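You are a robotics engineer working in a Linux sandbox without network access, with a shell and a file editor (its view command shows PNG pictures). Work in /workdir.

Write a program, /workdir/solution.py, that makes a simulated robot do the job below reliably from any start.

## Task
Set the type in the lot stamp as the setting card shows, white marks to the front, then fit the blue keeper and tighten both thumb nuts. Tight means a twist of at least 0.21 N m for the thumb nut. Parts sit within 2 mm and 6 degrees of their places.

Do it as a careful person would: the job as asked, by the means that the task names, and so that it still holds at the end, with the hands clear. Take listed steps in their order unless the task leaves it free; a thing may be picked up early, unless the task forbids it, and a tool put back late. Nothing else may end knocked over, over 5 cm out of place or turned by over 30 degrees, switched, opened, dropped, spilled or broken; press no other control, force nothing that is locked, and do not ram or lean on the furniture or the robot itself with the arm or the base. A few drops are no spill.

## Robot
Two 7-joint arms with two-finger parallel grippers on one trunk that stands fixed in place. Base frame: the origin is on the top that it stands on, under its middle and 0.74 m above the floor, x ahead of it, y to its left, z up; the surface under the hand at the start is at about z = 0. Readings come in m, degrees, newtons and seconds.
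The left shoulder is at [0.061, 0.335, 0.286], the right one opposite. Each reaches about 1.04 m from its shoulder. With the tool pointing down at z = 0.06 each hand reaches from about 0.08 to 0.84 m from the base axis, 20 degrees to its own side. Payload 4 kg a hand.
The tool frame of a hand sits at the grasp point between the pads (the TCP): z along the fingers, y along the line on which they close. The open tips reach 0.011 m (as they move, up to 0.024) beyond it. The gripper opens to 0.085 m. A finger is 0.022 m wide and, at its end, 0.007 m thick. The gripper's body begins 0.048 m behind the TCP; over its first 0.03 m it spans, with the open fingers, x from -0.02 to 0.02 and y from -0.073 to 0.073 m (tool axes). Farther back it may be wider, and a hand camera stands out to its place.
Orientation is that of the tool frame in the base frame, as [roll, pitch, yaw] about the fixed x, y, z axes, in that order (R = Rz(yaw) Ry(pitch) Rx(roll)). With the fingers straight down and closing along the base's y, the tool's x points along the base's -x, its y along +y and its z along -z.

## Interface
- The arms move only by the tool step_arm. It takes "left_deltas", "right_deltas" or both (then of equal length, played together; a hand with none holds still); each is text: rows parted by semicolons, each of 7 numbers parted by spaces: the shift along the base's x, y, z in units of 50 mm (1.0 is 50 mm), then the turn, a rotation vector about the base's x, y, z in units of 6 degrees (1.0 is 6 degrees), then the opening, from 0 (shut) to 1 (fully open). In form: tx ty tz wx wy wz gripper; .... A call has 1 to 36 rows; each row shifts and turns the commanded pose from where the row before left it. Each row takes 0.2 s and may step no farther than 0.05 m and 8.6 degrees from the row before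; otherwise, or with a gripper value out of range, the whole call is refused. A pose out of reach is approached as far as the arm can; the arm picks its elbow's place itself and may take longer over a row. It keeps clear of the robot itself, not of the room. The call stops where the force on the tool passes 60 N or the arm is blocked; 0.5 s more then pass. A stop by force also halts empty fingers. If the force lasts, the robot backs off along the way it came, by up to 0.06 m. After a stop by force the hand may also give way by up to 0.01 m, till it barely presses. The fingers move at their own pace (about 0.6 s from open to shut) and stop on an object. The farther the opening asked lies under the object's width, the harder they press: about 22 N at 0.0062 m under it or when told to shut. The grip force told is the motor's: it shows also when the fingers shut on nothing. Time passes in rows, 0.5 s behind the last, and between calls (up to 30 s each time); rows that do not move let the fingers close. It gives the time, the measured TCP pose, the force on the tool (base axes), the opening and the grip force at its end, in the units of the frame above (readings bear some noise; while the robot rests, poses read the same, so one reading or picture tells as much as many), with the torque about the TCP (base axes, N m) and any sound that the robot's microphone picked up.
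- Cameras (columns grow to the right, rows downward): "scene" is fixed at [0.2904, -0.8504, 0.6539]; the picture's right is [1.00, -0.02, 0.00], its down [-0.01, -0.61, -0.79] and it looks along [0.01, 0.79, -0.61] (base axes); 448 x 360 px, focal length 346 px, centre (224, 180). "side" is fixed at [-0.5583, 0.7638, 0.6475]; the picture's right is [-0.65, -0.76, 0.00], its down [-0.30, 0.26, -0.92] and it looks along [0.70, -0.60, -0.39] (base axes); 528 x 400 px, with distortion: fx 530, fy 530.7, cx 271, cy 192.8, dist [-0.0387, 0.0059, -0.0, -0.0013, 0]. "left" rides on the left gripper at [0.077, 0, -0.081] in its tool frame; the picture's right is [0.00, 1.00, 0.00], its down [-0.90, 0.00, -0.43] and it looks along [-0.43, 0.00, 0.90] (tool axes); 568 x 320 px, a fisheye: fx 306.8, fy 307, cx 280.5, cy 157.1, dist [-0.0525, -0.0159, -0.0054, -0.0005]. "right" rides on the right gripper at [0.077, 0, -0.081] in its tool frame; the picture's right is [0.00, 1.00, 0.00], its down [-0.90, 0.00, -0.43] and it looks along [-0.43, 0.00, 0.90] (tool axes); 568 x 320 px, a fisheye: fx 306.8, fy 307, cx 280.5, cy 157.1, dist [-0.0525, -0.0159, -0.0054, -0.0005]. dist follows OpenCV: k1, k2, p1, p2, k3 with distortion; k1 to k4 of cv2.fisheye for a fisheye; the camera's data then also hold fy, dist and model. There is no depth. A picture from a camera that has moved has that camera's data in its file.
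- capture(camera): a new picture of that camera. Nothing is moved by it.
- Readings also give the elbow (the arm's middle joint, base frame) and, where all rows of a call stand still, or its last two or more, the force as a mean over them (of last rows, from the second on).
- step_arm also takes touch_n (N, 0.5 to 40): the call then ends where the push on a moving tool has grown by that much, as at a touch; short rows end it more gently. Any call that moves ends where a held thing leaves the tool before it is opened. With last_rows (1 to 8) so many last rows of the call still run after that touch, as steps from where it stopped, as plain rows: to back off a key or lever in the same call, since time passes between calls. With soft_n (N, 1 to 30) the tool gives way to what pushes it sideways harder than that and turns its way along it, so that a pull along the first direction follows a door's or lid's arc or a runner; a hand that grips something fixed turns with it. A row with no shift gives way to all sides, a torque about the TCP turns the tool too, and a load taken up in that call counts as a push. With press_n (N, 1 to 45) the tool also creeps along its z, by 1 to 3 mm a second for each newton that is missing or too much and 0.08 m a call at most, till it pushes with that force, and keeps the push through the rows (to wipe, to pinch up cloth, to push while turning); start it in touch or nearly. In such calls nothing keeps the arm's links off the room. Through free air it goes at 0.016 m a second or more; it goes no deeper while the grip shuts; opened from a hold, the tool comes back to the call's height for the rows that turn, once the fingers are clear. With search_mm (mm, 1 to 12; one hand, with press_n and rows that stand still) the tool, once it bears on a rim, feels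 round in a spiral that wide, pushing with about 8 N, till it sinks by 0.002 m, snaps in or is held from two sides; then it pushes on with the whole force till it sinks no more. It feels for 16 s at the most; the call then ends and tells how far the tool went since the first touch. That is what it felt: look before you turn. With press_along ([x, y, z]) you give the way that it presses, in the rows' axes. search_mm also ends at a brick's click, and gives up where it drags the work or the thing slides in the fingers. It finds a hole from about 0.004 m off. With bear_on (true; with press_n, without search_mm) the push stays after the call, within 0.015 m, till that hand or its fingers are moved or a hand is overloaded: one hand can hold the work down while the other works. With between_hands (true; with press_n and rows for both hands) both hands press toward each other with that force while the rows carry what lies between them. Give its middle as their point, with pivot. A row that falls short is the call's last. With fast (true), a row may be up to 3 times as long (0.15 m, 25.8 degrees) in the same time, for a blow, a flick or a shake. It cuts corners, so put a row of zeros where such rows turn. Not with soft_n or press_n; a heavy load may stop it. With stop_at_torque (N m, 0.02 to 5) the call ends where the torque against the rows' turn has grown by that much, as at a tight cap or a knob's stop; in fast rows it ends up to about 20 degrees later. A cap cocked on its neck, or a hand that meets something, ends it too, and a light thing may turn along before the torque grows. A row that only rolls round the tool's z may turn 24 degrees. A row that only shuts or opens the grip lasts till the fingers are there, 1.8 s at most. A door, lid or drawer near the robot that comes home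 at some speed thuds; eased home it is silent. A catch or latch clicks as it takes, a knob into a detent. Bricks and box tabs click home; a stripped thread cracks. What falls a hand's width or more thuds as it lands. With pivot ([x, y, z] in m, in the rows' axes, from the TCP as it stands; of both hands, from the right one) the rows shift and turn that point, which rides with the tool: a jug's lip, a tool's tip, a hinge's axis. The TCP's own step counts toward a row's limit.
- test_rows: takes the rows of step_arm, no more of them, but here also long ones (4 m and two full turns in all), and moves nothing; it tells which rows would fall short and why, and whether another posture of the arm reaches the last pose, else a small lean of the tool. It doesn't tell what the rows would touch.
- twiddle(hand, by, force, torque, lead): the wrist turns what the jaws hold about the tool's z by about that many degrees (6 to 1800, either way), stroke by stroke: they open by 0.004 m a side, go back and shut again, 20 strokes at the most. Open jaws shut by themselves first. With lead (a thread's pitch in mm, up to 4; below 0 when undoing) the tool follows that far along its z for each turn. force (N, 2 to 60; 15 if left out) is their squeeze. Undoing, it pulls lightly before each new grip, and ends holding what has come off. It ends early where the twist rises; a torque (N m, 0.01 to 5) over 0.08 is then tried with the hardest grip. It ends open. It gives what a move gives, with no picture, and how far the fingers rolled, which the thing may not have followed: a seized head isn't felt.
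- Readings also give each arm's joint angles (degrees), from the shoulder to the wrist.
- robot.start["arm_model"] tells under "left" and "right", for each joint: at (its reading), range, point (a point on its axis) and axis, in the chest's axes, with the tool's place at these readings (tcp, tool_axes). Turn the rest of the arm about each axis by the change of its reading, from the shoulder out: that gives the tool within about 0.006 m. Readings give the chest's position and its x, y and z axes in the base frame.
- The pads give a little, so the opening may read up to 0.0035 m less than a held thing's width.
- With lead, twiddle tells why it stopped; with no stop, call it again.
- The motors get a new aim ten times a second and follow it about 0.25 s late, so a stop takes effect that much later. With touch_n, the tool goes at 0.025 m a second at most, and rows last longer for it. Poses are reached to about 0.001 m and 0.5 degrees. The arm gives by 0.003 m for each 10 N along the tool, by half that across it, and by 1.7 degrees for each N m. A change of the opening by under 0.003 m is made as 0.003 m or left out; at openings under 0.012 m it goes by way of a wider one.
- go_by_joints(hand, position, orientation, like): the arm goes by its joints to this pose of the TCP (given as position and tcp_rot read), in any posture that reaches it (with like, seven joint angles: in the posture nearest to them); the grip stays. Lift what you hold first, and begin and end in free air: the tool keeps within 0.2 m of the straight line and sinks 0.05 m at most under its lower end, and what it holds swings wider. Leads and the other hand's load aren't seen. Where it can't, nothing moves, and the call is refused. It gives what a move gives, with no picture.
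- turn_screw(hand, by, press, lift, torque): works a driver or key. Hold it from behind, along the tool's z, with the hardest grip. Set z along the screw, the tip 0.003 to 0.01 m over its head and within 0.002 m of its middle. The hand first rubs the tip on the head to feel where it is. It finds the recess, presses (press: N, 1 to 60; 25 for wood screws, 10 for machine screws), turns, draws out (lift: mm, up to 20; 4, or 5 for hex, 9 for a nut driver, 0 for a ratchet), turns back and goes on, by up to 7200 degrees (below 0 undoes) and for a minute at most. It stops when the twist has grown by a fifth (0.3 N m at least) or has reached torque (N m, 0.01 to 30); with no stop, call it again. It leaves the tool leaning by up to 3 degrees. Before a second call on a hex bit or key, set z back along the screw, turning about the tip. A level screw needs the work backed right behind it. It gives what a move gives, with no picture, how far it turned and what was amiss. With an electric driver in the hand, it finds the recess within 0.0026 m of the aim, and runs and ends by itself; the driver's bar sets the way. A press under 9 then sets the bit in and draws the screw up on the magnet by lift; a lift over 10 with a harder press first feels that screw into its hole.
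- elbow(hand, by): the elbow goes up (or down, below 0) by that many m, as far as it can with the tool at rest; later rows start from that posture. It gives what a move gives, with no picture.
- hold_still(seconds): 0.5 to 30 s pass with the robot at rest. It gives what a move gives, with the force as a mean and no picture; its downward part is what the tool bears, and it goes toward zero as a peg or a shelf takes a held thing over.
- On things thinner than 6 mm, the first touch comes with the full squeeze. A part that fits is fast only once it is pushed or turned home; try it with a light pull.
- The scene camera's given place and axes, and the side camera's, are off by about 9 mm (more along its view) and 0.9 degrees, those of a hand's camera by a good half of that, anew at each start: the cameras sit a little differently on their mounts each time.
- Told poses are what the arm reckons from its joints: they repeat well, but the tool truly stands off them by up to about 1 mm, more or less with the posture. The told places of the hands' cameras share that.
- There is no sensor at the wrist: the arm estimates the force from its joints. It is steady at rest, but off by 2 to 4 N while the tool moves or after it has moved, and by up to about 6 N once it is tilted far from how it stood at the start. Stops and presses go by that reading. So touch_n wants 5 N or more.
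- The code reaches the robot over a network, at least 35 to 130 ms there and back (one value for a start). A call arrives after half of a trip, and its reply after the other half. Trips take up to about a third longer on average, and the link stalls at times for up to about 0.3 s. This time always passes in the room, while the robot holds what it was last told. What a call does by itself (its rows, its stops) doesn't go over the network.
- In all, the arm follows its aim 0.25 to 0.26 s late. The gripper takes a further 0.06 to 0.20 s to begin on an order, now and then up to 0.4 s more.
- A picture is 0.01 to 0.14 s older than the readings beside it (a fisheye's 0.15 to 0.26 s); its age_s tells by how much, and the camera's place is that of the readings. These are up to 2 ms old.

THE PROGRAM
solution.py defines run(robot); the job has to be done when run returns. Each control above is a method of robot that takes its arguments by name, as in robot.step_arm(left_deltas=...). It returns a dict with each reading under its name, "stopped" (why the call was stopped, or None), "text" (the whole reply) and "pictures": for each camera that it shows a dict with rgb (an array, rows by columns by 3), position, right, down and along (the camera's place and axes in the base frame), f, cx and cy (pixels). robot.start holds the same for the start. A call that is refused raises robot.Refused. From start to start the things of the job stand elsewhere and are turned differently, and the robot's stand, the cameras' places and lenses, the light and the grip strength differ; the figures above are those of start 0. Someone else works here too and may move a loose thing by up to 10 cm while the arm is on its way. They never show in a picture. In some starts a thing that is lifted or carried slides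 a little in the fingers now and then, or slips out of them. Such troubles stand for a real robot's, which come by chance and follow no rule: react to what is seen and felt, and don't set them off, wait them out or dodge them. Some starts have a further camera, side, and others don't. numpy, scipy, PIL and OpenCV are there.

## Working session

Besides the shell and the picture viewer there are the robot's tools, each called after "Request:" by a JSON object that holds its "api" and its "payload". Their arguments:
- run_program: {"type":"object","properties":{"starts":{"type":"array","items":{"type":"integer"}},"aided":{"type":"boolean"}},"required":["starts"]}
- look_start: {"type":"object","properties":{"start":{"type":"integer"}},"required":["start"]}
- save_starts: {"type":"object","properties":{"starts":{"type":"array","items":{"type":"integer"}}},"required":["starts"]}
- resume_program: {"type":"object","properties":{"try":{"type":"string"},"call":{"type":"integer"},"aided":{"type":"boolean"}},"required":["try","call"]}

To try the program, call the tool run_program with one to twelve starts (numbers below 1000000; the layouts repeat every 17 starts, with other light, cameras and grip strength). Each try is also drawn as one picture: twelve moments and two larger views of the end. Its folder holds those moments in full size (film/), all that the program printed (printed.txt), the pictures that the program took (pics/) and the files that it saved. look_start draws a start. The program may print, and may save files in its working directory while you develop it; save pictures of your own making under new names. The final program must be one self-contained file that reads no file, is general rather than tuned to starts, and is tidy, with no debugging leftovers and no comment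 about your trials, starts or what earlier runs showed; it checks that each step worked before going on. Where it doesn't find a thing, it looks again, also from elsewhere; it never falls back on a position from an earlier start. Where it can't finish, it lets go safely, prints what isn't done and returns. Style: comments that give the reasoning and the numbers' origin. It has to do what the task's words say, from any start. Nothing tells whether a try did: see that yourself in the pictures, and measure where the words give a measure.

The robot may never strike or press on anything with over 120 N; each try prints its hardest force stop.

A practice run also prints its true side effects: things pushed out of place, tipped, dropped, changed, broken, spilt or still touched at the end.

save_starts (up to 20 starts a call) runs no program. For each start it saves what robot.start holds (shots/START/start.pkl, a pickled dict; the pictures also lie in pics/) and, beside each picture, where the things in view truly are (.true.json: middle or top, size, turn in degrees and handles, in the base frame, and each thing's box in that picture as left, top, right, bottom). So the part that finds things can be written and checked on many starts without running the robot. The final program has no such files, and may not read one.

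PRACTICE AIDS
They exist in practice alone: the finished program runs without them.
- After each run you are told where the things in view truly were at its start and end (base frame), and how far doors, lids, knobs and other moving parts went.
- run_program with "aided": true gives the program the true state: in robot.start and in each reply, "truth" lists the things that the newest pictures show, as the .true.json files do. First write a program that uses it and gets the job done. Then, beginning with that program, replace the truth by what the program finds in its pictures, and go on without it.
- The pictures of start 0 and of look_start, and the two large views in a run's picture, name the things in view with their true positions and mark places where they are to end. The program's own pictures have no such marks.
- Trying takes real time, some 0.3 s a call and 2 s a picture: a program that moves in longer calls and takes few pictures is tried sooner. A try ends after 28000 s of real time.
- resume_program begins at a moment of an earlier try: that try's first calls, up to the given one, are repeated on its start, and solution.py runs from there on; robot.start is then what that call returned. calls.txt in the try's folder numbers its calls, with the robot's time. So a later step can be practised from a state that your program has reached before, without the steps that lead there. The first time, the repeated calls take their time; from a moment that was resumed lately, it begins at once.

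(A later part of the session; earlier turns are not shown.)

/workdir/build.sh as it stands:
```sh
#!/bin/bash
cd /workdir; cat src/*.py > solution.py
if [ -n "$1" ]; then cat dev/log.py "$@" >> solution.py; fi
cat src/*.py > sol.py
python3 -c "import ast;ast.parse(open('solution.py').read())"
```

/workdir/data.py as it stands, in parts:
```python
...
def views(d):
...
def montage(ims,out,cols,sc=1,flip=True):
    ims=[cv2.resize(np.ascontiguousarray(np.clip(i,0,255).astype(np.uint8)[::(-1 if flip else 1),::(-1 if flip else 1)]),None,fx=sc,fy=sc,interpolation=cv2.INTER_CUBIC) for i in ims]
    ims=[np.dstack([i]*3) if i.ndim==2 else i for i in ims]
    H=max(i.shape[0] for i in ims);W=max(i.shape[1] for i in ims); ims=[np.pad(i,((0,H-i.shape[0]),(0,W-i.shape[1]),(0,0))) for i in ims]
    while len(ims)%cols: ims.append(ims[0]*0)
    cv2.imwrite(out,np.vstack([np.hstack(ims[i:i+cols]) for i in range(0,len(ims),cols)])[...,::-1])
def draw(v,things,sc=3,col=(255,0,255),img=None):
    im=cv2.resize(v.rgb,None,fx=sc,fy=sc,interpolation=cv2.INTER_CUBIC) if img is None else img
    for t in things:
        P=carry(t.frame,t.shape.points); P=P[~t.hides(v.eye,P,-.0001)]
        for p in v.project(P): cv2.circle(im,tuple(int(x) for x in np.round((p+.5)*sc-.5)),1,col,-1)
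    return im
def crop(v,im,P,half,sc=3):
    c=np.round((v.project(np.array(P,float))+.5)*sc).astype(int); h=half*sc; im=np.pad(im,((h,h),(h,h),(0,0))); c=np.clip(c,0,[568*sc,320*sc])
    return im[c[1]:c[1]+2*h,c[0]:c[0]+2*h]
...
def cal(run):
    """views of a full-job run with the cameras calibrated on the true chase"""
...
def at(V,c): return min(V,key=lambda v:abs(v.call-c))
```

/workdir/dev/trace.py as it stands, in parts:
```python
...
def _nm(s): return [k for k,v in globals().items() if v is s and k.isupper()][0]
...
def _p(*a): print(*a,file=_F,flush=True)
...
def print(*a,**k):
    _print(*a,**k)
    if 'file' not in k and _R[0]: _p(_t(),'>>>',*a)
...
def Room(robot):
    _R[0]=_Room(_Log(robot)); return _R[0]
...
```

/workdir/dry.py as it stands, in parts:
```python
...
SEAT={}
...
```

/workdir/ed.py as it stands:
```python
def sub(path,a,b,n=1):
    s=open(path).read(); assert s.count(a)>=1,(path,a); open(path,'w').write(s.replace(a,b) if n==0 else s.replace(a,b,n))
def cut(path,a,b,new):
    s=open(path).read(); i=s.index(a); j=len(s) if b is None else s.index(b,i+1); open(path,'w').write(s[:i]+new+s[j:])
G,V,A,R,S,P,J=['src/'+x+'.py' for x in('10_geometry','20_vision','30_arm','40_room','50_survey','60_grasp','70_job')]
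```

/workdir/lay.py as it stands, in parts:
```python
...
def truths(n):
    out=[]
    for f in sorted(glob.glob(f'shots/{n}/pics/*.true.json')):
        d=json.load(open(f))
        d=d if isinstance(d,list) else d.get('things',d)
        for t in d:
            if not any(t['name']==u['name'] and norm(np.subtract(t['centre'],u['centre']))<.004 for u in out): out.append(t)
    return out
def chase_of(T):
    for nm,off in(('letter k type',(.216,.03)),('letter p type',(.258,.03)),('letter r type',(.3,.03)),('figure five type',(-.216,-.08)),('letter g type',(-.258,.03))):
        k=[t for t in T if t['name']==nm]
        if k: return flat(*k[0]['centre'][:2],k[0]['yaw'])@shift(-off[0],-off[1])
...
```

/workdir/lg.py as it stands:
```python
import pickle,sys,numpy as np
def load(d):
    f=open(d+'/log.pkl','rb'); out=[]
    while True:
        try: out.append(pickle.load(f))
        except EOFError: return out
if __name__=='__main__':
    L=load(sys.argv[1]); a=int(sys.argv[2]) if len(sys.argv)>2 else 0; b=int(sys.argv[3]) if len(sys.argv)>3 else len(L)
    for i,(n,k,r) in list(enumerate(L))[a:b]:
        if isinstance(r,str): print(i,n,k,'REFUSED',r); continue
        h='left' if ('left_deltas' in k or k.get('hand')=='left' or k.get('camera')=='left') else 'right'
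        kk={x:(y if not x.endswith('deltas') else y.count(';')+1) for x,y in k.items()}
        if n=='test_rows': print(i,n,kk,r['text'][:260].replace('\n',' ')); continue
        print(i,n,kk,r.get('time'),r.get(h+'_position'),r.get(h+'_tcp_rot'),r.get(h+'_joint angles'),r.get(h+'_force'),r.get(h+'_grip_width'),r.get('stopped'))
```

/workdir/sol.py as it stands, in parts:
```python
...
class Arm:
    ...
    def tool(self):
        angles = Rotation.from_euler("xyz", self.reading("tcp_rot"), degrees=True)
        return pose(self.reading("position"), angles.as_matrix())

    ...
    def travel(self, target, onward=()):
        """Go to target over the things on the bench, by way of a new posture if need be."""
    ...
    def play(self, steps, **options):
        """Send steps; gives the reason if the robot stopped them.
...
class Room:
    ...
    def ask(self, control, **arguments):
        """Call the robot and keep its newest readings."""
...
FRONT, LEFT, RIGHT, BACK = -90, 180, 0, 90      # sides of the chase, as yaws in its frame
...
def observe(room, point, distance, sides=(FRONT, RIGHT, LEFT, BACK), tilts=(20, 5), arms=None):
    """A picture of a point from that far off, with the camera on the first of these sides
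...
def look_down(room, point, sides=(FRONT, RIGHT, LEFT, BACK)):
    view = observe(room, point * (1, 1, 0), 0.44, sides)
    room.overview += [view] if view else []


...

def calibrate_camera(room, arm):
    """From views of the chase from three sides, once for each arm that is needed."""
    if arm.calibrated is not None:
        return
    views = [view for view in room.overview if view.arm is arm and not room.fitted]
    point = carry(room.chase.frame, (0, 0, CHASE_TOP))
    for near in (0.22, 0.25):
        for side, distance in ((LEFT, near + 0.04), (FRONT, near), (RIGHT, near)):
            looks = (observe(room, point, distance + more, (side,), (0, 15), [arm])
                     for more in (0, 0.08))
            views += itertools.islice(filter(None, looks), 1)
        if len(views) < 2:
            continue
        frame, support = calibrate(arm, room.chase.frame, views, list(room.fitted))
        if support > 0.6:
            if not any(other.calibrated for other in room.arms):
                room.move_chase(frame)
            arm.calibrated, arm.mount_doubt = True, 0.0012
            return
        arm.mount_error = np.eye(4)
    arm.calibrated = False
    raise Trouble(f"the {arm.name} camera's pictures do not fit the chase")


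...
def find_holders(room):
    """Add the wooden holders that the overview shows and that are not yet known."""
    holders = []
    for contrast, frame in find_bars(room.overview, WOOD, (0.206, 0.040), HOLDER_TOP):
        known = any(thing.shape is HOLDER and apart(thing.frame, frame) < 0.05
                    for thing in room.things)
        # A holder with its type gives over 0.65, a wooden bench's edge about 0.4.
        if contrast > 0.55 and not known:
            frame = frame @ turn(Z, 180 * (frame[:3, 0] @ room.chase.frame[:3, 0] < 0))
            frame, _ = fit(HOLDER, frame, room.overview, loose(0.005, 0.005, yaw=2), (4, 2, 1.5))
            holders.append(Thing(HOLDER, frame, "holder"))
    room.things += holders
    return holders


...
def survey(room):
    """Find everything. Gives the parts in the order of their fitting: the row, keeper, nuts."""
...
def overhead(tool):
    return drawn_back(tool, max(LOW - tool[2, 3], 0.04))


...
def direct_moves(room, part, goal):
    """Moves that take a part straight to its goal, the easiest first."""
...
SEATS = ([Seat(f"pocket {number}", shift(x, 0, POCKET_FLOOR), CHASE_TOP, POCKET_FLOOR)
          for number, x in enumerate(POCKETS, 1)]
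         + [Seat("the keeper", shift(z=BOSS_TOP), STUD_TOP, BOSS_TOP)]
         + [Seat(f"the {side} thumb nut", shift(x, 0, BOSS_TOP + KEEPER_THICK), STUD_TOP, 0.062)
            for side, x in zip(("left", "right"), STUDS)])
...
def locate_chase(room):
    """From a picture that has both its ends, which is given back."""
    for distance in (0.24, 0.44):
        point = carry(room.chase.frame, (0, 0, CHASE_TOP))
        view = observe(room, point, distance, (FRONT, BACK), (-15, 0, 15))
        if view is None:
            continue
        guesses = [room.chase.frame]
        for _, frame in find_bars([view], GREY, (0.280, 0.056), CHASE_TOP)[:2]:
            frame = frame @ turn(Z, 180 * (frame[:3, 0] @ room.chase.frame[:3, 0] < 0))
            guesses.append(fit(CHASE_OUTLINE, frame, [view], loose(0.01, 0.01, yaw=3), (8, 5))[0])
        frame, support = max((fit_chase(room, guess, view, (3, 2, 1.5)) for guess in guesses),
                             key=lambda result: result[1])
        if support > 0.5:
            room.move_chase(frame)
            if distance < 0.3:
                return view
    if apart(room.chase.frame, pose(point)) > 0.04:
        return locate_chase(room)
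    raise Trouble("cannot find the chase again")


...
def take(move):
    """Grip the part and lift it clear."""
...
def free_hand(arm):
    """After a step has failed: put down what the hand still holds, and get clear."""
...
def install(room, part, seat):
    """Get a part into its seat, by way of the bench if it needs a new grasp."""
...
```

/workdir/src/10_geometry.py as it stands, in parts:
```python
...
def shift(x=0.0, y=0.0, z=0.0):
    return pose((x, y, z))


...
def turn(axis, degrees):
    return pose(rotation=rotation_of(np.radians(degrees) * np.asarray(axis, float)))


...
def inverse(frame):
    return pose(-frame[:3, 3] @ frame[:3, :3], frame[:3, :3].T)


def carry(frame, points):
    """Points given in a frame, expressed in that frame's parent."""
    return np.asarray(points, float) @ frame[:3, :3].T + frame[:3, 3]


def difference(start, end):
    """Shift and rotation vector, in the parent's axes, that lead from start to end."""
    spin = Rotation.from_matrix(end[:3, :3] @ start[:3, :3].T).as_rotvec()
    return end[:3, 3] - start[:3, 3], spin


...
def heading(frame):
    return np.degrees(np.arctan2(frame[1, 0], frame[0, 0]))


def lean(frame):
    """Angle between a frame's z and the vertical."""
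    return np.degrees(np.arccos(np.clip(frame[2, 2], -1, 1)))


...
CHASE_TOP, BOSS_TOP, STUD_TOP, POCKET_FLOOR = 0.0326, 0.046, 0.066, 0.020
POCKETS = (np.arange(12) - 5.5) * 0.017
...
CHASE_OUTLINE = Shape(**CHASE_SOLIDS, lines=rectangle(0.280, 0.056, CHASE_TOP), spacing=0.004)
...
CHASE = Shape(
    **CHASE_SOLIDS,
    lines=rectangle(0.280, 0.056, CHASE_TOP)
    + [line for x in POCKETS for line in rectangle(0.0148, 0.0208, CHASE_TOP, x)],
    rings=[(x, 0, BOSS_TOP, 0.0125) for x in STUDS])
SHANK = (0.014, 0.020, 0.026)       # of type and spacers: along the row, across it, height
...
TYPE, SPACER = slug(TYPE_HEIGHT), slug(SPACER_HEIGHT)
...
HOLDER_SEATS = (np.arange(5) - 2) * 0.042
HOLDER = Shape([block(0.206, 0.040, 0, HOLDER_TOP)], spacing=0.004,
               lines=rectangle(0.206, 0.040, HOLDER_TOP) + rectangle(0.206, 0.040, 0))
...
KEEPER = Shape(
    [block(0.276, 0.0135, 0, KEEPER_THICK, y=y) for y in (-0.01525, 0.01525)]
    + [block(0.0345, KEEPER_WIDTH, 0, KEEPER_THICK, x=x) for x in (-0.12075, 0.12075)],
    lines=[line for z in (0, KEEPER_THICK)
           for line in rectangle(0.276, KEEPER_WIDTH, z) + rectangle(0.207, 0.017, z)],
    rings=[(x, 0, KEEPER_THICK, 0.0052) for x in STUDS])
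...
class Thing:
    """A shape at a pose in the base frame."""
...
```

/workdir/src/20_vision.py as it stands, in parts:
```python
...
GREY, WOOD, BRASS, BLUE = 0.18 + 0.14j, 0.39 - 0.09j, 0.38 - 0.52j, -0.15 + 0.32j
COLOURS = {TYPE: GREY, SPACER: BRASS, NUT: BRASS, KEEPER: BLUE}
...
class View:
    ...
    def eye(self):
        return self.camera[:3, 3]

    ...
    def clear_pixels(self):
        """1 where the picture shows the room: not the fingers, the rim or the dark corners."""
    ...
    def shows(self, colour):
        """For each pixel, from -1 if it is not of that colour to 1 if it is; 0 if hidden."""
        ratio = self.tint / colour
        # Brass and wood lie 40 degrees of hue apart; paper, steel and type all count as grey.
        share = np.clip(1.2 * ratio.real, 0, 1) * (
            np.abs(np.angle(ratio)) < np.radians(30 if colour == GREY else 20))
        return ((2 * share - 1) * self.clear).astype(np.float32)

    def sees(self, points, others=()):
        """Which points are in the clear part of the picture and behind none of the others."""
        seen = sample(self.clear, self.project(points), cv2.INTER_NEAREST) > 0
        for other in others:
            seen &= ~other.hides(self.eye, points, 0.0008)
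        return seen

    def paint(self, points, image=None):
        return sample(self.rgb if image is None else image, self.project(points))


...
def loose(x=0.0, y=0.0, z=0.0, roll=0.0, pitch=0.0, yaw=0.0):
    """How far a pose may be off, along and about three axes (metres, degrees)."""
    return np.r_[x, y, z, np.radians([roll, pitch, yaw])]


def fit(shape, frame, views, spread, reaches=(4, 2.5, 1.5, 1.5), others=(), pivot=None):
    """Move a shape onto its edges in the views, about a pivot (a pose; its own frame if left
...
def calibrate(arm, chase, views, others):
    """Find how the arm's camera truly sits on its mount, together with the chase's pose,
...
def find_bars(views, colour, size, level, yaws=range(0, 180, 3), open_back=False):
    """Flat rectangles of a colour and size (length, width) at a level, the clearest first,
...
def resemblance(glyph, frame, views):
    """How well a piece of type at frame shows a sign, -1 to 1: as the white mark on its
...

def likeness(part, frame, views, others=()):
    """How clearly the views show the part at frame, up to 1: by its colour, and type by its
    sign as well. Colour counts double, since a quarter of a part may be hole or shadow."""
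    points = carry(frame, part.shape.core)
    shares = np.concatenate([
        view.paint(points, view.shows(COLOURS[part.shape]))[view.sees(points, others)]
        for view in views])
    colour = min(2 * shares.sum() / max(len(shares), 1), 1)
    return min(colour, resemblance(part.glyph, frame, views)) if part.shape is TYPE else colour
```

View /workdir/m.png

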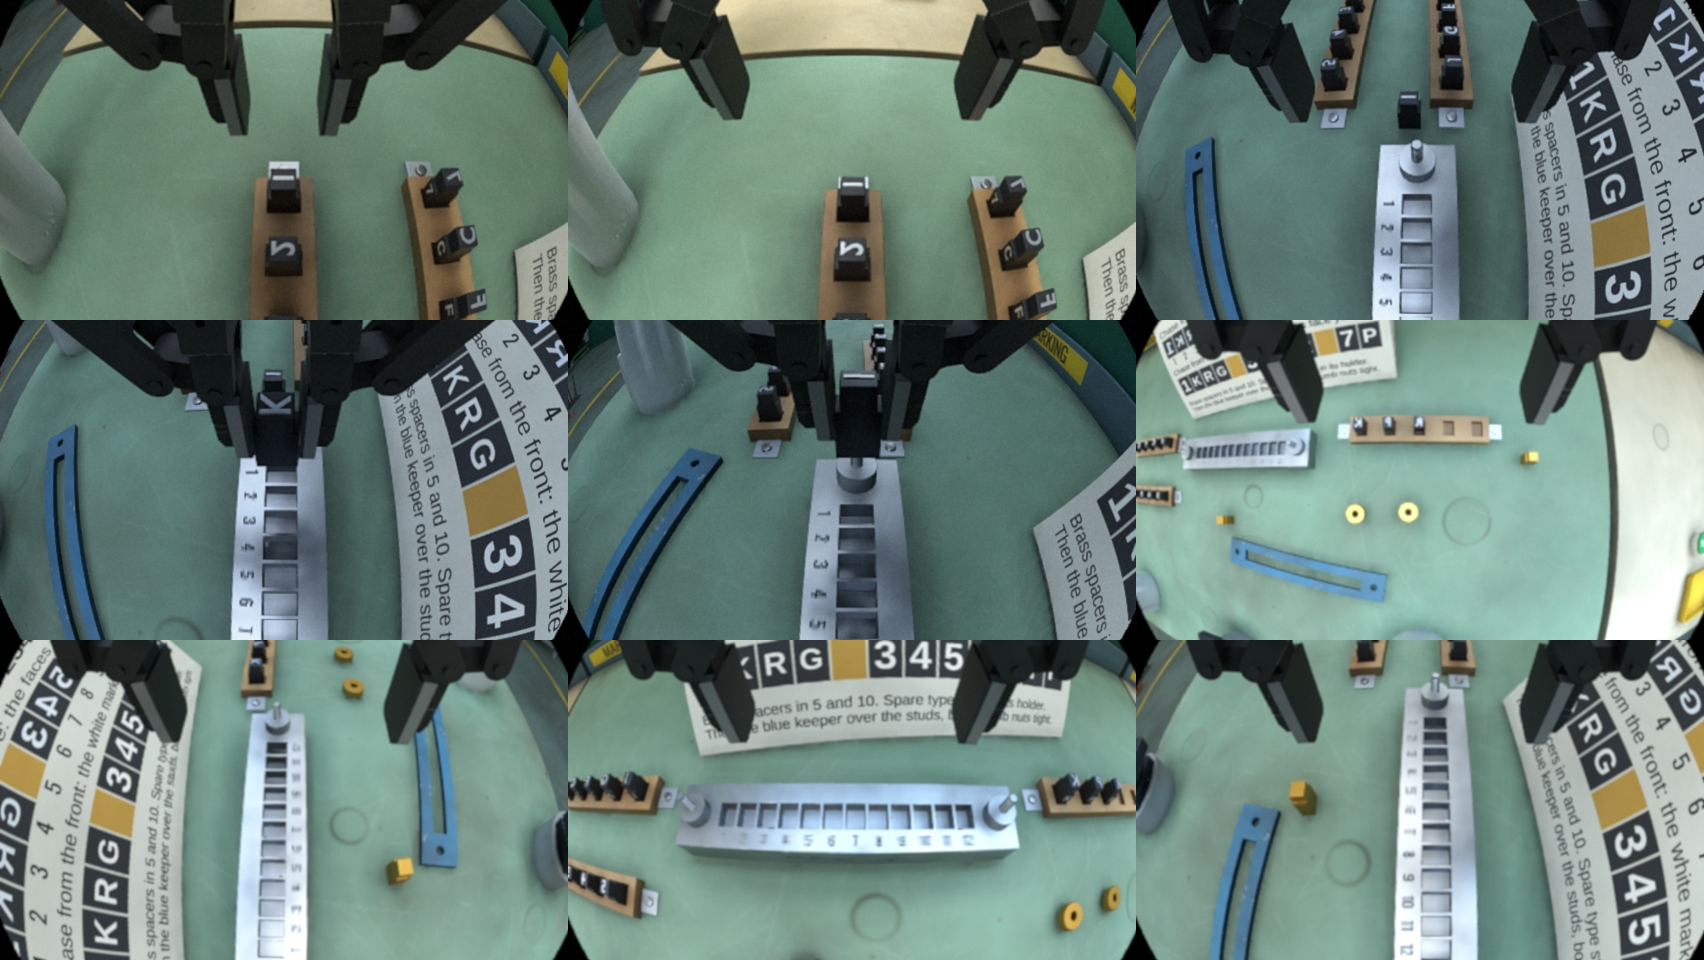

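```bash
cd /workdir && head -3 runs/027_start0/trace.txt; python3 - <<'E'
from data import *
room,V=views('runs/027_start0'); C=lay.chase_of(lay.truths(0)); a=room.arms[1]
print([(v.call,v.arm.name) for v in V])
for v in V[:2]:
  for c,f in find_bars([v],GREY,(.28,.056),CHASE_TOP)[:1]: print(v.arm.name,round(c,2),((inverse(C)@f)[:3,3]*1000).round(1),heading(inverse(C)@f))
W=[v for v in V if v.arm is a and 10<v.call<36]
F,s=calibrate(a,C,W,[]); print(s,(inverse(C)@F)[:3,3]*1000,a.mount_error[:3,3]*1000,np.degrees(difference(np.eye(4),a.mount_error)[1]))
a.mount_error=np.eye(4)
montage([draw(v,[Thing(CHASE,C)],1) for v in W[-3:]],'m.png',3,1)
E
```

```text
   4.2 #5 find_chase (array([ 0.364, -0.036]), -90)
  11.9 #11 look_down [0.   0.12 0.  ]
  16.4 #15 look_down [-0.25 -0.08  0.  ]
[(5, 'left'), (11, 'right'), (15, 'right'), (19, 'right'), (23, 'right'), (27, 'right'), (31, 'right'), (35, 'right'), (39, 'right'), (43, 'right'), (49, 'right')]
left 0.76 [  6. -11.   0.] 180.0
right 0.95 [-2.  5.  0.] 180.0
0.9029155395250977 [-1.03783959  0.72927572  0.02116622] [-2.51883046 -2.5570829  -3.19926783] [-0.01368594  0.50757365 -0.4974761 ]
```

View /workdir/m.png

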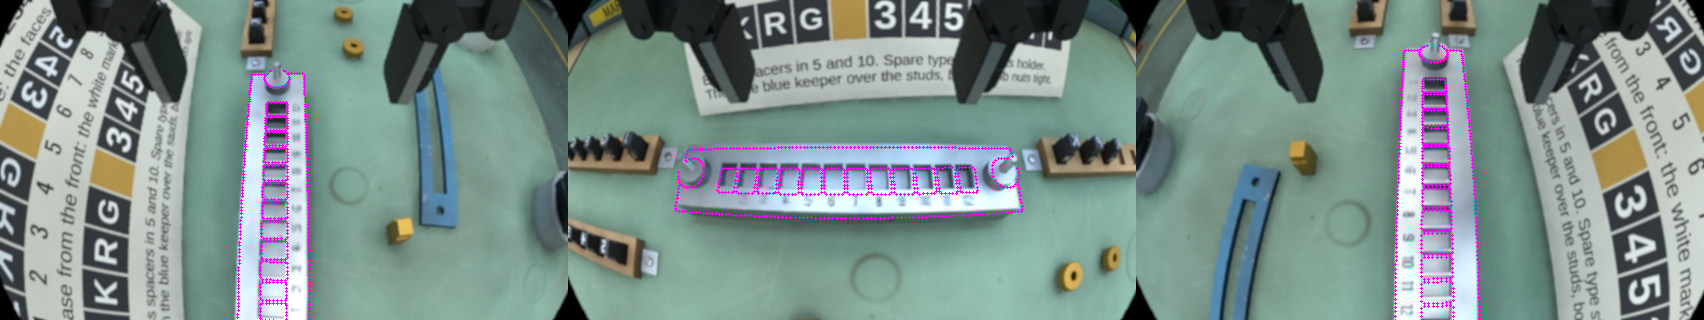

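```bash
cd /workdir && python3 - <<'E'
from data import *
from dry import SEAT
np.set_printoptions(precision=2,suppress=True,linewidth=160)
for run in ('027_start2','027_start3','027_start1','010_start10','010_start6','010_start13','010_start16','010_start9','010_start12'):
    room,V,F=cal(run)
    acc={}
    for v in V:
        if not v.arm.mount_doubt<.002: continue
        def add(k,P):
            P=P[v.sees(P)&(norm(P-v.eye,axis=1)<.25)]
            if len(P): acc.setdefault(k,[]).append(np.column_stack([v.paint(P),v.paint(P,v.tint.real.astype('f')),v.paint(P,v.tint.imag.astype('f')),v.paint(P,v.light)]))
        for c in '345CFJ': add('type',carry(F@shift(*SEAT[c],.008),[(x,y,z) for x in(-.004,0,.004) for y in(-.005,0,.005) for z in(.014,.018,.022,.026)]))
        add('chase',carry(F,[(x,y,.0326) for x in POCKETS for y in(.02,)]))
        add('pocket',carry(F,[(x+d,y,.0326) for x in POCKETS[2:] for y in(-.005,.005) for d in(-.004,0,.004)]))
        add('wood',carry(F,[(-.3+x,y,.016) for x in HOLDER_SEATS for y in(-.096,.046)]))
    print(run)
    for k,a in acc.items():
        a=np.vstack(a); print('  ',k.ljust(6),np.median(a[:,:3],0),'re',np.percentile(a[:,3],(10,50,90)),'im',np.percentile(a[:,4],(10,50,90)),'L',np.percentile(a[:,5],(10,50,90)))
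E
```

```text
027_start2
   chase  [129.69 138.31 141.78] re [0.14 0.17 0.19] im [0.16 0.18 0.2 ] L [-0.25  0.11  0.37]
   pocket [79.89 84.18 85.08] re [0.13 0.17 0.19] im [0.15 0.18 0.22] L [-1.13 -0.43  0.27]
   type   [33.29 33.   30.7 ] re [0.12 0.19 0.36] im [-0.03  0.15  0.22] L [-1.76 -1.3  -0.34]
   wood   [97.38 80.52 63.76] re [0.18 0.39 0.42] im [-0.15 -0.09  0.2 ] L [-1.15 -0.45 -0.19]
027_start3
   chase  [ 94.13 108.44 123.22] re [0.14 0.15 0.16] im [0.15 0.16 0.17] L [-0.06  0.    0.05]
   pocket [49.06 58.79 70.45] re [0.1  0.14 0.17] im [0.18 0.2  0.23] L [-1.18 -0.55  0.01]
   type   [19.69 23.   25.29] re [0.06 0.16 0.28] im [0.05 0.16 0.23] L [-1.7  -1.47 -0.55]
   wood   [50.7  45.62 40.44] re [0.17 0.39 0.45] im [-0.15 -0.08  0.18] L [-1.45 -0.88 -0.19]
027_start1
   chase  [ 91.9  111.17 127.9 ] re [0.11 0.12 0.17] im [0.17 0.18 0.2 ] L [-0.16  0.01  0.15]
   pocket [52.93 63.75 74.46] re [0.11 0.13 0.16] im [0.18 0.21 0.23] L [-0.96 -0.52  0.13]
   type   [26.43 29.04 31.36] re [0.09 0.18 0.29] im [0.04 0.18 0.23] L [-1.67 -1.22  0.02]
   wood   [44.08 44.1  48.24] re [0.16 0.4  0.43] im [-0.15 -0.08  0.22] L [-1.34 -0.85 -0.18]
010_start10
   chase  [105.95 116.64 126.54] re [0.13 0.15 0.18] im [0.16 0.19 0.22] L [-0.1  -0.03  0.2 ]
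   pocket [ 93.5   99.23 110.17] re [0.15 0.16 0.19] im [0.16 0.21 0.22] L [-0.76 -0.17  0.23]
   type   [75.38 77.68 85.9 ] re [0.18 0.19 0.37] im [-0.02  0.18  0.22] L [-1.35 -0.53  0.17]
   wood   [138.49 113.38  92.6 ] re [0.38 0.4  0.41] im [-0.12 -0.1  -0.06] L [-0.21 -0.16 -0.1 ]
010_start6
010_start13
   chase  [115.26 127.51 142.81] re [0.15 0.17 0.18] im [0.16 0.17 0.18] L [-0.26  0.06  0.31]
   pocket [109.42 120.08 135.35] re [0.14 0.18 0.19] im [0.16 0.18 0.21] L [-0.73 -0.09  0.42]
   type   [56.81 63.36 74.94] re [0.15 0.18 0.36] im [0.01 0.19 0.22] L [-1.51 -0.61  0.15]
   wood   [116.5  102.98  86.38] re [0.39 0.4  0.41] im [-0.12 -0.09 -0.05] L [-0.27 -0.17 -0.14]
010_start16
   chase  [158.11 172.93 186.59] re [0.11 0.16 0.17] im [0.15 0.17 0.23] L [0.05 0.22 0.4 ]
   pocket [150.91 158.54 174.36] re [0.12 0.15 0.19] im [0.12 0.2  0.23] L [-0.55  0.16  0.47]
   type   [74.7  76.17 82.24] re [0.14 0.19 0.37] im [-0.05  0.16  0.21] L [-1.8  -0.58  0.16]
   wood   [146.83 124.19 101.84] re [0.35 0.37 0.38] im [-0.11 -0.09 -0.05] L [-0.13 -0.12 -0.09]
010_start9
   chase  [129.74 143.5  159.95] re [0.1  0.16 0.17] im [0.15 0.17 0.21] L [-0.26  0.01  0.3 ]
   pocket [118.39 129.83 145.65] re [0.12 0.15 0.19] im [0.15 0.2  0.22] L [-0.67 -0.12  0.38]
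   type   [44.76 48.19 55.27] re [0.12 0.19 0.33] im [0.05 0.16 0.22] L [-1.62 -0.99  0.34]
   wood   [104.84  87.17  69.82] re [0.39 0.41 0.42] im [-0.14 -0.12 -0.1 ] L [-0.57 -0.42 -0.2 ]
010_start12
   chase  [146.58 179.7  212.41] re [0.09 0.14 0.19] im [0.15 0.21 0.26] L [0.16 0.27 0.37]
   pocket [137.25 156.17 175.86] re [0.09 0.12 0.21] im [0.13 0.23 0.27] L [-0.53  0.17  0.4 ]
   type   [64.94 74.51 88.17] re [0.16 0.19 0.34] im [0.01 0.19 0.22] L [-1.41 -0.51  0.19]
   wood   [120.13 108.88  91.15] re [0.38 0.4  0.42] im [-0.13 -0.09 -0.05] L [-0.27 -0.2  -0.12]
```

```bash
cd /workdir && cat > t7.py <<'E'
from data import *
from dry import SEAT
np.set_printoptions(precision=2,suppress=True,linewidth=170)
def dark(frame,view,others):
    P=[];
    for n,pts in (((1,0,0),[(.0072,y,z) for y in(-.005,0,.005) for z in np.arange(.003,.036,.004)]),((0,1,0),[(x,.0102,z) for x in(-.004,0,.004) for z in np.arange(.003,.025,.004)])):
        for s in(0,180):
            f=frame@turn(Z,s); p=carry(f,pts); ray=view.eye-p.mean(0)
            if ray@(f[:3,:3]@n)/norm(ray)>.2: P.append(p[view.sees(p,others)])
    P=np.vstack(P) if P else np.zeros((0,3))
    return view.paint(P,view.light) if len(P) else np.array([9.])
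for run in ('026_start2','027_start3','027_start1','026_start3'):
    room,V,F=cal(run); pos=[];neg=[]
    hold=[Thing(HOLDER,F@shift(x,y)) for x,y in((-.3,-.08),(-.3,.03),(.3,.03))]
    for v in V:
        if v.arm.mount_doubt>.002 or v.call<105: continue
        T=[np.array(t['centre']) for t in v.truth if 'type' in t['name'] or 'spacer' in t['name']]
        for kind,fr in [('h',F@shift(*SEAT[c],.008)) for c in SEAT]+[('p',F@shift(x,0,.02)) for x in POCKETS]:
            m=carry(fr,(0,0,.019)); l=carry(inverse(v.tool),m)
            if norm(m-v.eye)>.23 or abs(l[1])>.01 or not -.012<l[0]<.04: continue
            d=min(norm(t-m) for t in T); others=[room.chase]+hold
            isp=[t for t in v.truth if 'spacer' in t['name'] and norm(np.array(t['centre'])-m)<.006]
            if isp or .003<d<.012 or (d>.003 and v.opening<.025): continue
            (pos if d<=.003 else neg).append((kind,np.median(dark(fr,v,others))))
    for k in 'hp': print(run,k,'pos',np.sort([x for kk,x in pos if kk==k])[::-1][:12],'neg',np.sort([x for kk,x in neg if kk==k])[:10])
E
python3 t7.py
```

```text
026_start2 h pos [ 9.    9.    9.    9.   -1.33 -1.37 -1.43 -1.51 -1.53 -1.54 -1.61 -1.61] neg [-1.09 -0.68  9.    9.  ]
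026_start2 p pos [-1.95 -2.04 -2.05 -2.05 -2.07 -2.11 -2.14 -2.22 -2.35 -2.57] neg [-1.44 -1.12 -1.03 -0.97 -0.93 -0.92 -0.88 -0.83 -0.81 -0.67]
027_start3 h pos [ 9.   -1.32 -1.54 -1.9  -1.96 -2.06 -2.53] neg [-0.31]
027_start3 p pos [] neg [0.3  0.31]
027_start1 h pos [ 9.   -1.18 -2.19 -2.24 -2.28 -2.57] neg [-0.56]
027_start1 p pos [] neg [9.]
026_start3 h pos [ 9.    9.   -1.87 -1.91 -2.04 -2.56] neg [-0.61 -0.53]
026_start3 p pos [] neg []
```

```bash
cd /workdir && python3 - <<'E'
from ed import *
cut(V,'def likeness',None,'''def darkness(frame, views, others):
    """How dark the flanks of a piece of type at frame are: 1 for black, 0 for the mat's
    brightness. In a picture they have under a third of that, an empty pocket over half."""
    flank = [(SHANK[0] / 2 + 0.0002, y, z) for y in (-0.005, 0, 0.005)
             for z in np.arange(0.003, 0.036, 0.004)]
    light = [np.zeros(0)]
    for view, way in itertools.product(views, (0, 180)):
        side = frame @ turn(Z, way)
        ray = view.eye - side[:3, 3]
        if ray @ side[:3, 0] > 0.25 * norm(ray):
            points = carry(side, flank)
            light.append(view.paint(points, view.light)[view.sees(points, others)])
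    light = np.concatenate(light)
    return 1 - np.exp(np.median(light)) if len(light) > 5 else 1


def likeness(part, frame, views, others=()):
    """How clearly the views show the part at frame, up to 1: standing type by its sign, the
    rest by colour, which counts double since a quarter of a part may be hole or shadow."""
    if part.shape is TYPE and lean(frame) < 25:
        return min(resemblance(part.glyph, frame, views), darkness(frame, views, others))
    points = carry(frame, part.shape.core)
    shares = np.concatenate([
        view.paint(points, view.shows(COLOURS[part.shape]))[view.sees(points, others)]
        for view in views])
    return min(2 * shares.sum() / max(len(shares), 1), 1)
''')
sub(S,'''        frame, support = calibrate(arm, room.chase.frame, views, list(room.fitted))
''','''        frame, support = calibrate(arm, chase_guesses(room, views)[-1], views, list(room.fitted))
''')
sub(S,'''def calibrate_camera''','''def chase_guesses(room, views):
    """Where the chase was thought to be and, if the views show its grey top, where that is."""
    bars = find_bars(views, GREY, (0.280, 0.056), CHASE_TOP)
    frames = [frame for contrast, frame in bars[:1] if contrast > 0.6 - 0.3 * bool(room.fitted)]
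    return [room.chase.frame] + [aligned(frame, room.chase.frame) for frame in frames]


def aligned(frame, other):
    """The frame of a thing that looks the same from both ends, turned the way of another."""
    return frame @ turn(Z, 180 * (frame[:3, 0] @ other[:3, 0] < 0))


def calibrate_camera''')
sub(S,'''            frame = frame @ turn(Z, 180 * (frame[:3, 0] @ room.chase.frame[:3, 0] < 0))
            frame, _ = fit(HOLDER, frame, room.overview, loose(0.005, 0.005, yaw=2), (4, 2, 1.5))''','''            frame, _ = fit(HOLDER, aligned(frame, room.chase.frame), room.overview,
                           loose(0.005, 0.005, yaw=2), (4, 2, 1.5))''')
sub(J,'''        guesses = [room.chase.frame]
        for _, frame in find_bars([view], GREY, (0.280, 0.056), CHASE_TOP)[:2]:
            frame = frame @ turn(Z, 180 * (frame[:3, 0] @ room.chase.frame[:3, 0] < 0))
            guesses.append(fit(CHASE_OUTLINE, frame, [view], loose(0.01, 0.01, yaw=3), (8, 5))[0])
''','''        guesses = chase_guesses(room, [view])
        guesses += [fit(CHASE_OUTLINE, frame, [view], loose(0.01, 0.01, yaw=3), (10, 6))[0]
                    for frame in guesses]
''')
E
cat > dev/drops.py <<'E'
def run(robot):
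    room=Room(robot); parts=survey(room); rng=np.random.default_rng(int(room.readings['time']*10))
    for part,seat in list(zip(parts,SEATS))[:2]: install(room,part,seat)
    C=room.chase.frame
    spots=[(-.0595,0),(.0085,.003),(.06,-.008),(.1,.004),(-.13,.01),(-.29,-.07),(.33,.03),(-.02,-.03),(-.2,-.02),(.18,.02),(.0,.0)]
    todo=[p for p in parts[2:] if p.shape is not KEEPER]
    todo=[todo[i] for i in (0,1,2,3,4,5,6,7,8,9,10)]
    for part,(x,y) in zip(todo,spots):
        try:
            goal=C@shift(x+rng.normal()*.002,y+rng.normal()*.002,.02)
            move=next(direct_moves(room,part,C@SEATS[5].frame),None)
            if move is None or not move.arm.calibrated: continue
            arm=move.arm; arm.taken_from=part.frame; take(move)
            T=overhead(goal@inverse(C@SEATS[5].frame)@move.place); arm.travel(T)
            d=np.r_[rng.normal(size=2)*.008,0,0,0,0]; arm.play([d]); arm.grip=arm.opening+.008; arm.play([d]*3); arm.load=None
            room.ask('hold_still',seconds=1)
            room.overview=[]; P=(arm.tool@arm.hold)[:3,3]*(1,1,0); look_down(room,P)
            names=[t for t in room.robot.truth if 'type' in t['name'] and 'chase' not in t['name'] or 'spacer' in t['name'] or 'nut' in t['name']]
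            known=[t.middle for t in room.things if t.shape in COLOURS]+_seen
            t=max(names,key=lambda t:min(norm(np.array(t['centre'])-k) for k in known)); P=np.array(t['centre']); _seen.append(P)
            calls=[room.robot.n]
            for side in (RIGHT,FRONT,LEFT,BACK):
                if observe(room,P,.22,(side,),(0,15,-15,35)): calls.append(room.robot.n)
            _p('DROP',_nm(part.shape),t['name'],t['centre'],t['yaw'],t['tilt'],calls,(carry(inverse(C),P)*1000).round())
            _pickle.dump((_nm(part.shape),t,calls,[(_nm(k.shape),k.frame) for k in room.things+room.walls[1:]],[a.mount_error for a in room.arms]),_D); _D.flush()
        except Trouble as e:
            _p('skip',e); free_hand(move.arm)
_seen=[]; _D=open('drops.pkl','wb')
E
./build.sh dev/trace.py dev/drops.py; python3 - <<'E'
from data import *
room,V=views('runs/027_start0'); a=room.arms[1]; C=lay.chase_of(lay.truths(0)); room.chase=Thing(CHASE,C@shift(.006,-.011))
W=[v for v in V if v.arm is a and 10<v.call<36]; g=chase_guesses(room,W)[-1]; print((inverse(C)@g)[:3,3],calibrate(a,g,W,[])[1])
E
```

```text
[-0.002  0.001  0.   ] 0.9026149684400361
```

Request:
{"api": "run_program", "payload": {"starts": [0,2], "aided": true}}

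```text
start 0: the program ran to its end; ended at 906 s after 549 calls; force stops 0; side effects: none; picture: runs/028_start0/film.png
truly, at the start (base frame, m): letter p type middle [0.405, -0.288, 0.027], turned -90.0 degrees; figure seven type middle [0.405, 0.354, 0.027], turned -90.0 degrees; brass spacer middle [0.363, -0.493, 0.017], turned 179.0 degrees; figure two type middle [0.295, 0.312, 0.027], turned -90.0 degrees; figure five type middle [0.295, 0.186, 0.027], turned -90.0 degrees; figure four type middle [0.295, 0.228, 0.027], turned -90.0 degrees; figure three type middle [0.295, 0.27, 0.027], turned -90.0 degrees; brass spacer middle [0.261, -0.003, 0.017], turned 4.0 degrees; letter g type middle [0.405, 0.228, 0.027], turned -90.0 degrees; letter r type middle [0.405, -0.33, 0.027], turned -90.0 degrees; letter k type middle [0.405, -0.246, 0.027], turned -90.0 degrees; figure one type middle [0.295, 0.354, 0.027], turned -90.0 degrees; keeper plate middle [0.19, -0.144, 0.004], turned 82.0 degrees; thumb nut middle [0.281, -0.24, 0.008], turned -113.0 degrees; thumb nut middle [0.285, -0.316, 0.008], turned -78.0 degrees; letter j type middle [0.405, 0.186, 0.027], turned -90.0 degrees
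truly, at the end (base frame, m): letter p type middle [0.418, -0.19, 0.01], turned -90.0 degrees; figure seven type middle [0.351, 0.146, 0.007], turned 172.0 degrees; brass spacer middle [0.367, -0.588, 0.007], turned -138.0 degrees; figure two type middle [0.41, -0.361, 0.035], turned -86.0 degrees; figure five type middle [0.264, 0.272, 0.018], turned -90.0 degrees; figure four type middle [0.313, 0.14, 0.01], turned 119.0 degrees; figure three type middle [0.457, -0.136, 0.007], turned 39.0 degrees; brass spacer middle [0.383, -0.109, 0.04], turned -34.0 degrees; letter g type middle [0.394, -0.047, 0.052], turned -90.0 degrees; letter r type middle [0.446, -0.063, 0.007], turned 81.0 degrees; letter k type middle [0.375, 0.047, 0.039], turned -90.0 degrees; figure one type middle [0.375, 0.064, 0.039], turned -90.0 degrees; keeper plate middle [0.19, -0.144, 0.004], turned 82.0 degrees; thumb nut middle [0.281, -0.24, 0.008], turned -113.0 degrees; thumb nut middle [0.285, -0.316, 0.008], turned -78.0 degrees; setting card middle [0.57, -0.075, 0.133], turned -85.0 degrees

start 2: the program ran to its end; ended at 927 s after 548 calls; force stops 0; side effects: none; picture: runs/028_start2/film.png
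truly, at the start (base frame, m): letter p type middle [0.405, -0.288, 0.027], turned -90.0 degrees; figure seven type middle [0.405, 0.354, 0.027], turned -90.0 degrees; brass spacer middle [0.341, -0.463, 0.017], turned 83.0 degrees; figure two type middle [0.295, 0.312, 0.027], turned -90.0 degrees; figure five type middle [0.295, 0.186, 0.027], turned -90.0 degrees; figure four type middle [0.295, 0.228, 0.027], turned -90.0 degrees; figure three type middle [0.295, 0.27, 0.027], turned -90.0 degrees; brass spacer middle [0.484, -0.338, 0.017], turned 83.0 degrees; letter g type middle [0.405, 0.228, 0.027], turned -90.0 degrees; letter r type middle [0.405, -0.33, 0.027], turned -90.0 degrees; letter k type middle [0.405, -0.246, 0.027], turned -90.0 degrees; figure one type middle [0.295, 0.354, 0.027], turned -90.0 degrees; keeper plate middle [0.166, 0.009, 0.004], turned 84.0 degrees; thumb nut middle [0.278, -0.147, 0.008], turned -53.0 degrees; thumb nut middle [0.329, -0.236, 0.008], turned -44.0 degrees; setting card middle [0.563, 0.087, 0.133], turned -95.0 degrees
truly, at the end (base frame, m): letter p type middle [0.364, -0.262, 0.007], turned 41.0 degrees; figure seven type middle [0.34, 0.167, 0.019], turned -83.0 degrees; brass spacer middle [0.354, -0.091, 0.05], turned -90.0 degrees; figure two type middle [0.392, -0.342, 0.035], turned -90.0 degrees; figure five type middle [0.346, 0.3, 0.007], turned -86.0 degrees; figure four type middle [0.373, 0.125, 0.01], turned 101.0 degrees; figure three type middle [0.352, -0.105, 0.052], turned -90.0 degrees; brass spacer middle [0.257, 0.07, 0.007], turned 133.0 degrees; letter g type middle [0.429, -0.091, 0.007], turned 67.0 degrees; letter r type middle [0.37, -0.003, 0.04], turned -74.0 degrees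; letter k type middle [0.375, 0.047, 0.039], turned -90.0 degrees; figure one type middle [0.375, 0.064, 0.039], turned -90.0 degrees; keeper plate middle [0.166, 0.009, 0.004], turned 84.0 degrees; thumb nut middle [0.278, -0.147, 0.008], turned -53.0 degrees; thumb nut middle [0.322, -0.238, 0.008], turned -44.0 degrees; type chase middle [0.375, -0.03, 0.033], turned -90.0 degrees
```

```bash
cd /workdir && grep -h "DROP\|skip\|TROUBLE" runs/028_start0/trace.txt runs/028_start2/trace.txt | cut -c1-150; cat > drops.py <<'E'
import pickle,sol
from data import *
def load(run):
    room,V=views('runs/'+run); f=open(f'runs/{run}/drops.pkl','rb'); out=[]
    while True:
        try: kind,t,calls,things,mounts=pickle.load(f)
        except EOFError: break
        out.append((getattr(sol,kind),t,[at(V,c-0) for c in calls],[Thing(getattr(sol,n),F,n) for n,F in things]))
    for a,m in zip(room.arms,mounts): a.mount_error=m; a.mount_doubt=.0012
    for v in V: v.clear=v.clear_pixels()
    return room,out
if __name__=='__main__':
    ims=[]
    for run in ('028_start0','028_start2'):
        room,D=load(run)
        for shape,t,W,things in D:
            for v in W[1:3]: ims.append(crop(v,draw(v,[],2),t['centre'],45,2))
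    montage(ims,'m.png',10,.95)
E
python3 drops.py
```

```text
DROP TYPE letter r type [0.446, -0.063, 0.007] 81.0 90 [196, 201, 207, 211, 215] [34. 70.  7.]
DROP TYPE letter g type [0.394, -0.047, 0.052] -90.0 0 [237, 242, 247, 251, 255] [18. 18. 52.]
DROP SPACER brass spacer [0.383, -0.115, 0.04] 29.0 90 [276, 282, 288, 292, 296] [86.  7. 40.]
DROP TYPE figure three type [0.457, -0.136, 0.007] 39.0 90 [317, 323, 327, 332, 336] [107.  81.   7.]
DROP TYPE figure four type [0.316, 0.14, 0.011] 118.0 90 [358, 363, 369, 373, 377] [-169.  -60.   11.]
DROP TYPE figure five type [0.264, 0.272, 0.018] -90.0 135 [397, 401, 407, 411, 415] [-301. -112.   18.]
DROP TYPE figure two type [0.41, -0.361, 0.035] -86.0 0 [436, 440, 444, 450, 454] [332.  33.  35.]
 763.2 #465 take TROUBLE the right arm did not arrive: stopped in row 5 (right hand): the held thing left the tool; the commanded pose is now the meas
skip the right arm did not arrive: stopped in row 5 (right hand): the held thing left the tool; the commanded pose is now the measured one
DROP TYPE brass spacer [0.367, -0.588, 0.007] -138.0 90 [488, 494, 498, 502, 508] [559. -10.   7.]
DROP TYPE letter p type [0.418, -0.19, 0.01] -90.0 90 [530, 535, 539, 545, 549] [161.  42.  10.]
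DROP TYPE letter r type [0.37, -0.002, 0.04] 65.0 90 [175, 180, 186, 190, 194] [-28.  -5.  40.]
DROP TYPE letter g type [0.429, -0.091, 0.007] 67.0 90 [215, 220, 225, 229, 233] [61. 54.  7.]
DROP SPACER brass spacer [0.354, -0.091, 0.05] -90.0 0 [254, 260, 265, 269, 273] [ 61. -21.  50.]
DROP TYPE figure three type [0.352, -0.105, 0.052] -90.0 0 [294, 299, 304, 308, 312] [ 75. -23.  52.]
DROP TYPE figure four type [0.373, 0.125, 0.01] 101.0 90 [334, 339, 344, 348, 352] [-155.   -2.   10.]
DROP TYPE figure five type [0.346, 0.3, 0.007] -86.0 90 [375, 379, 385, 389, 393] [-330.  -30.    7.]
DROP TYPE figure two type [0.392, -0.342, 0.035] -90.0 0 [414, 418, 422, 427, 431] [312.  17.  35.]
DROP SPACER brass spacer [0.257, 0.07, 0.007] 133.0 90 [452, 457, 462, 466, 470] [-100. -118.    7.]
DROP TYPE figure seven type [0.34, 0.167, 0.019] -83.0 0 [492, 497, 502, 506, 511] [-197.  -35.   19.]
DROP TYPE letter p type [0.364, -0.262, 0.007] 41.0 90 [531, 535, 539, 544, 548] [232. -11.   7.]
```

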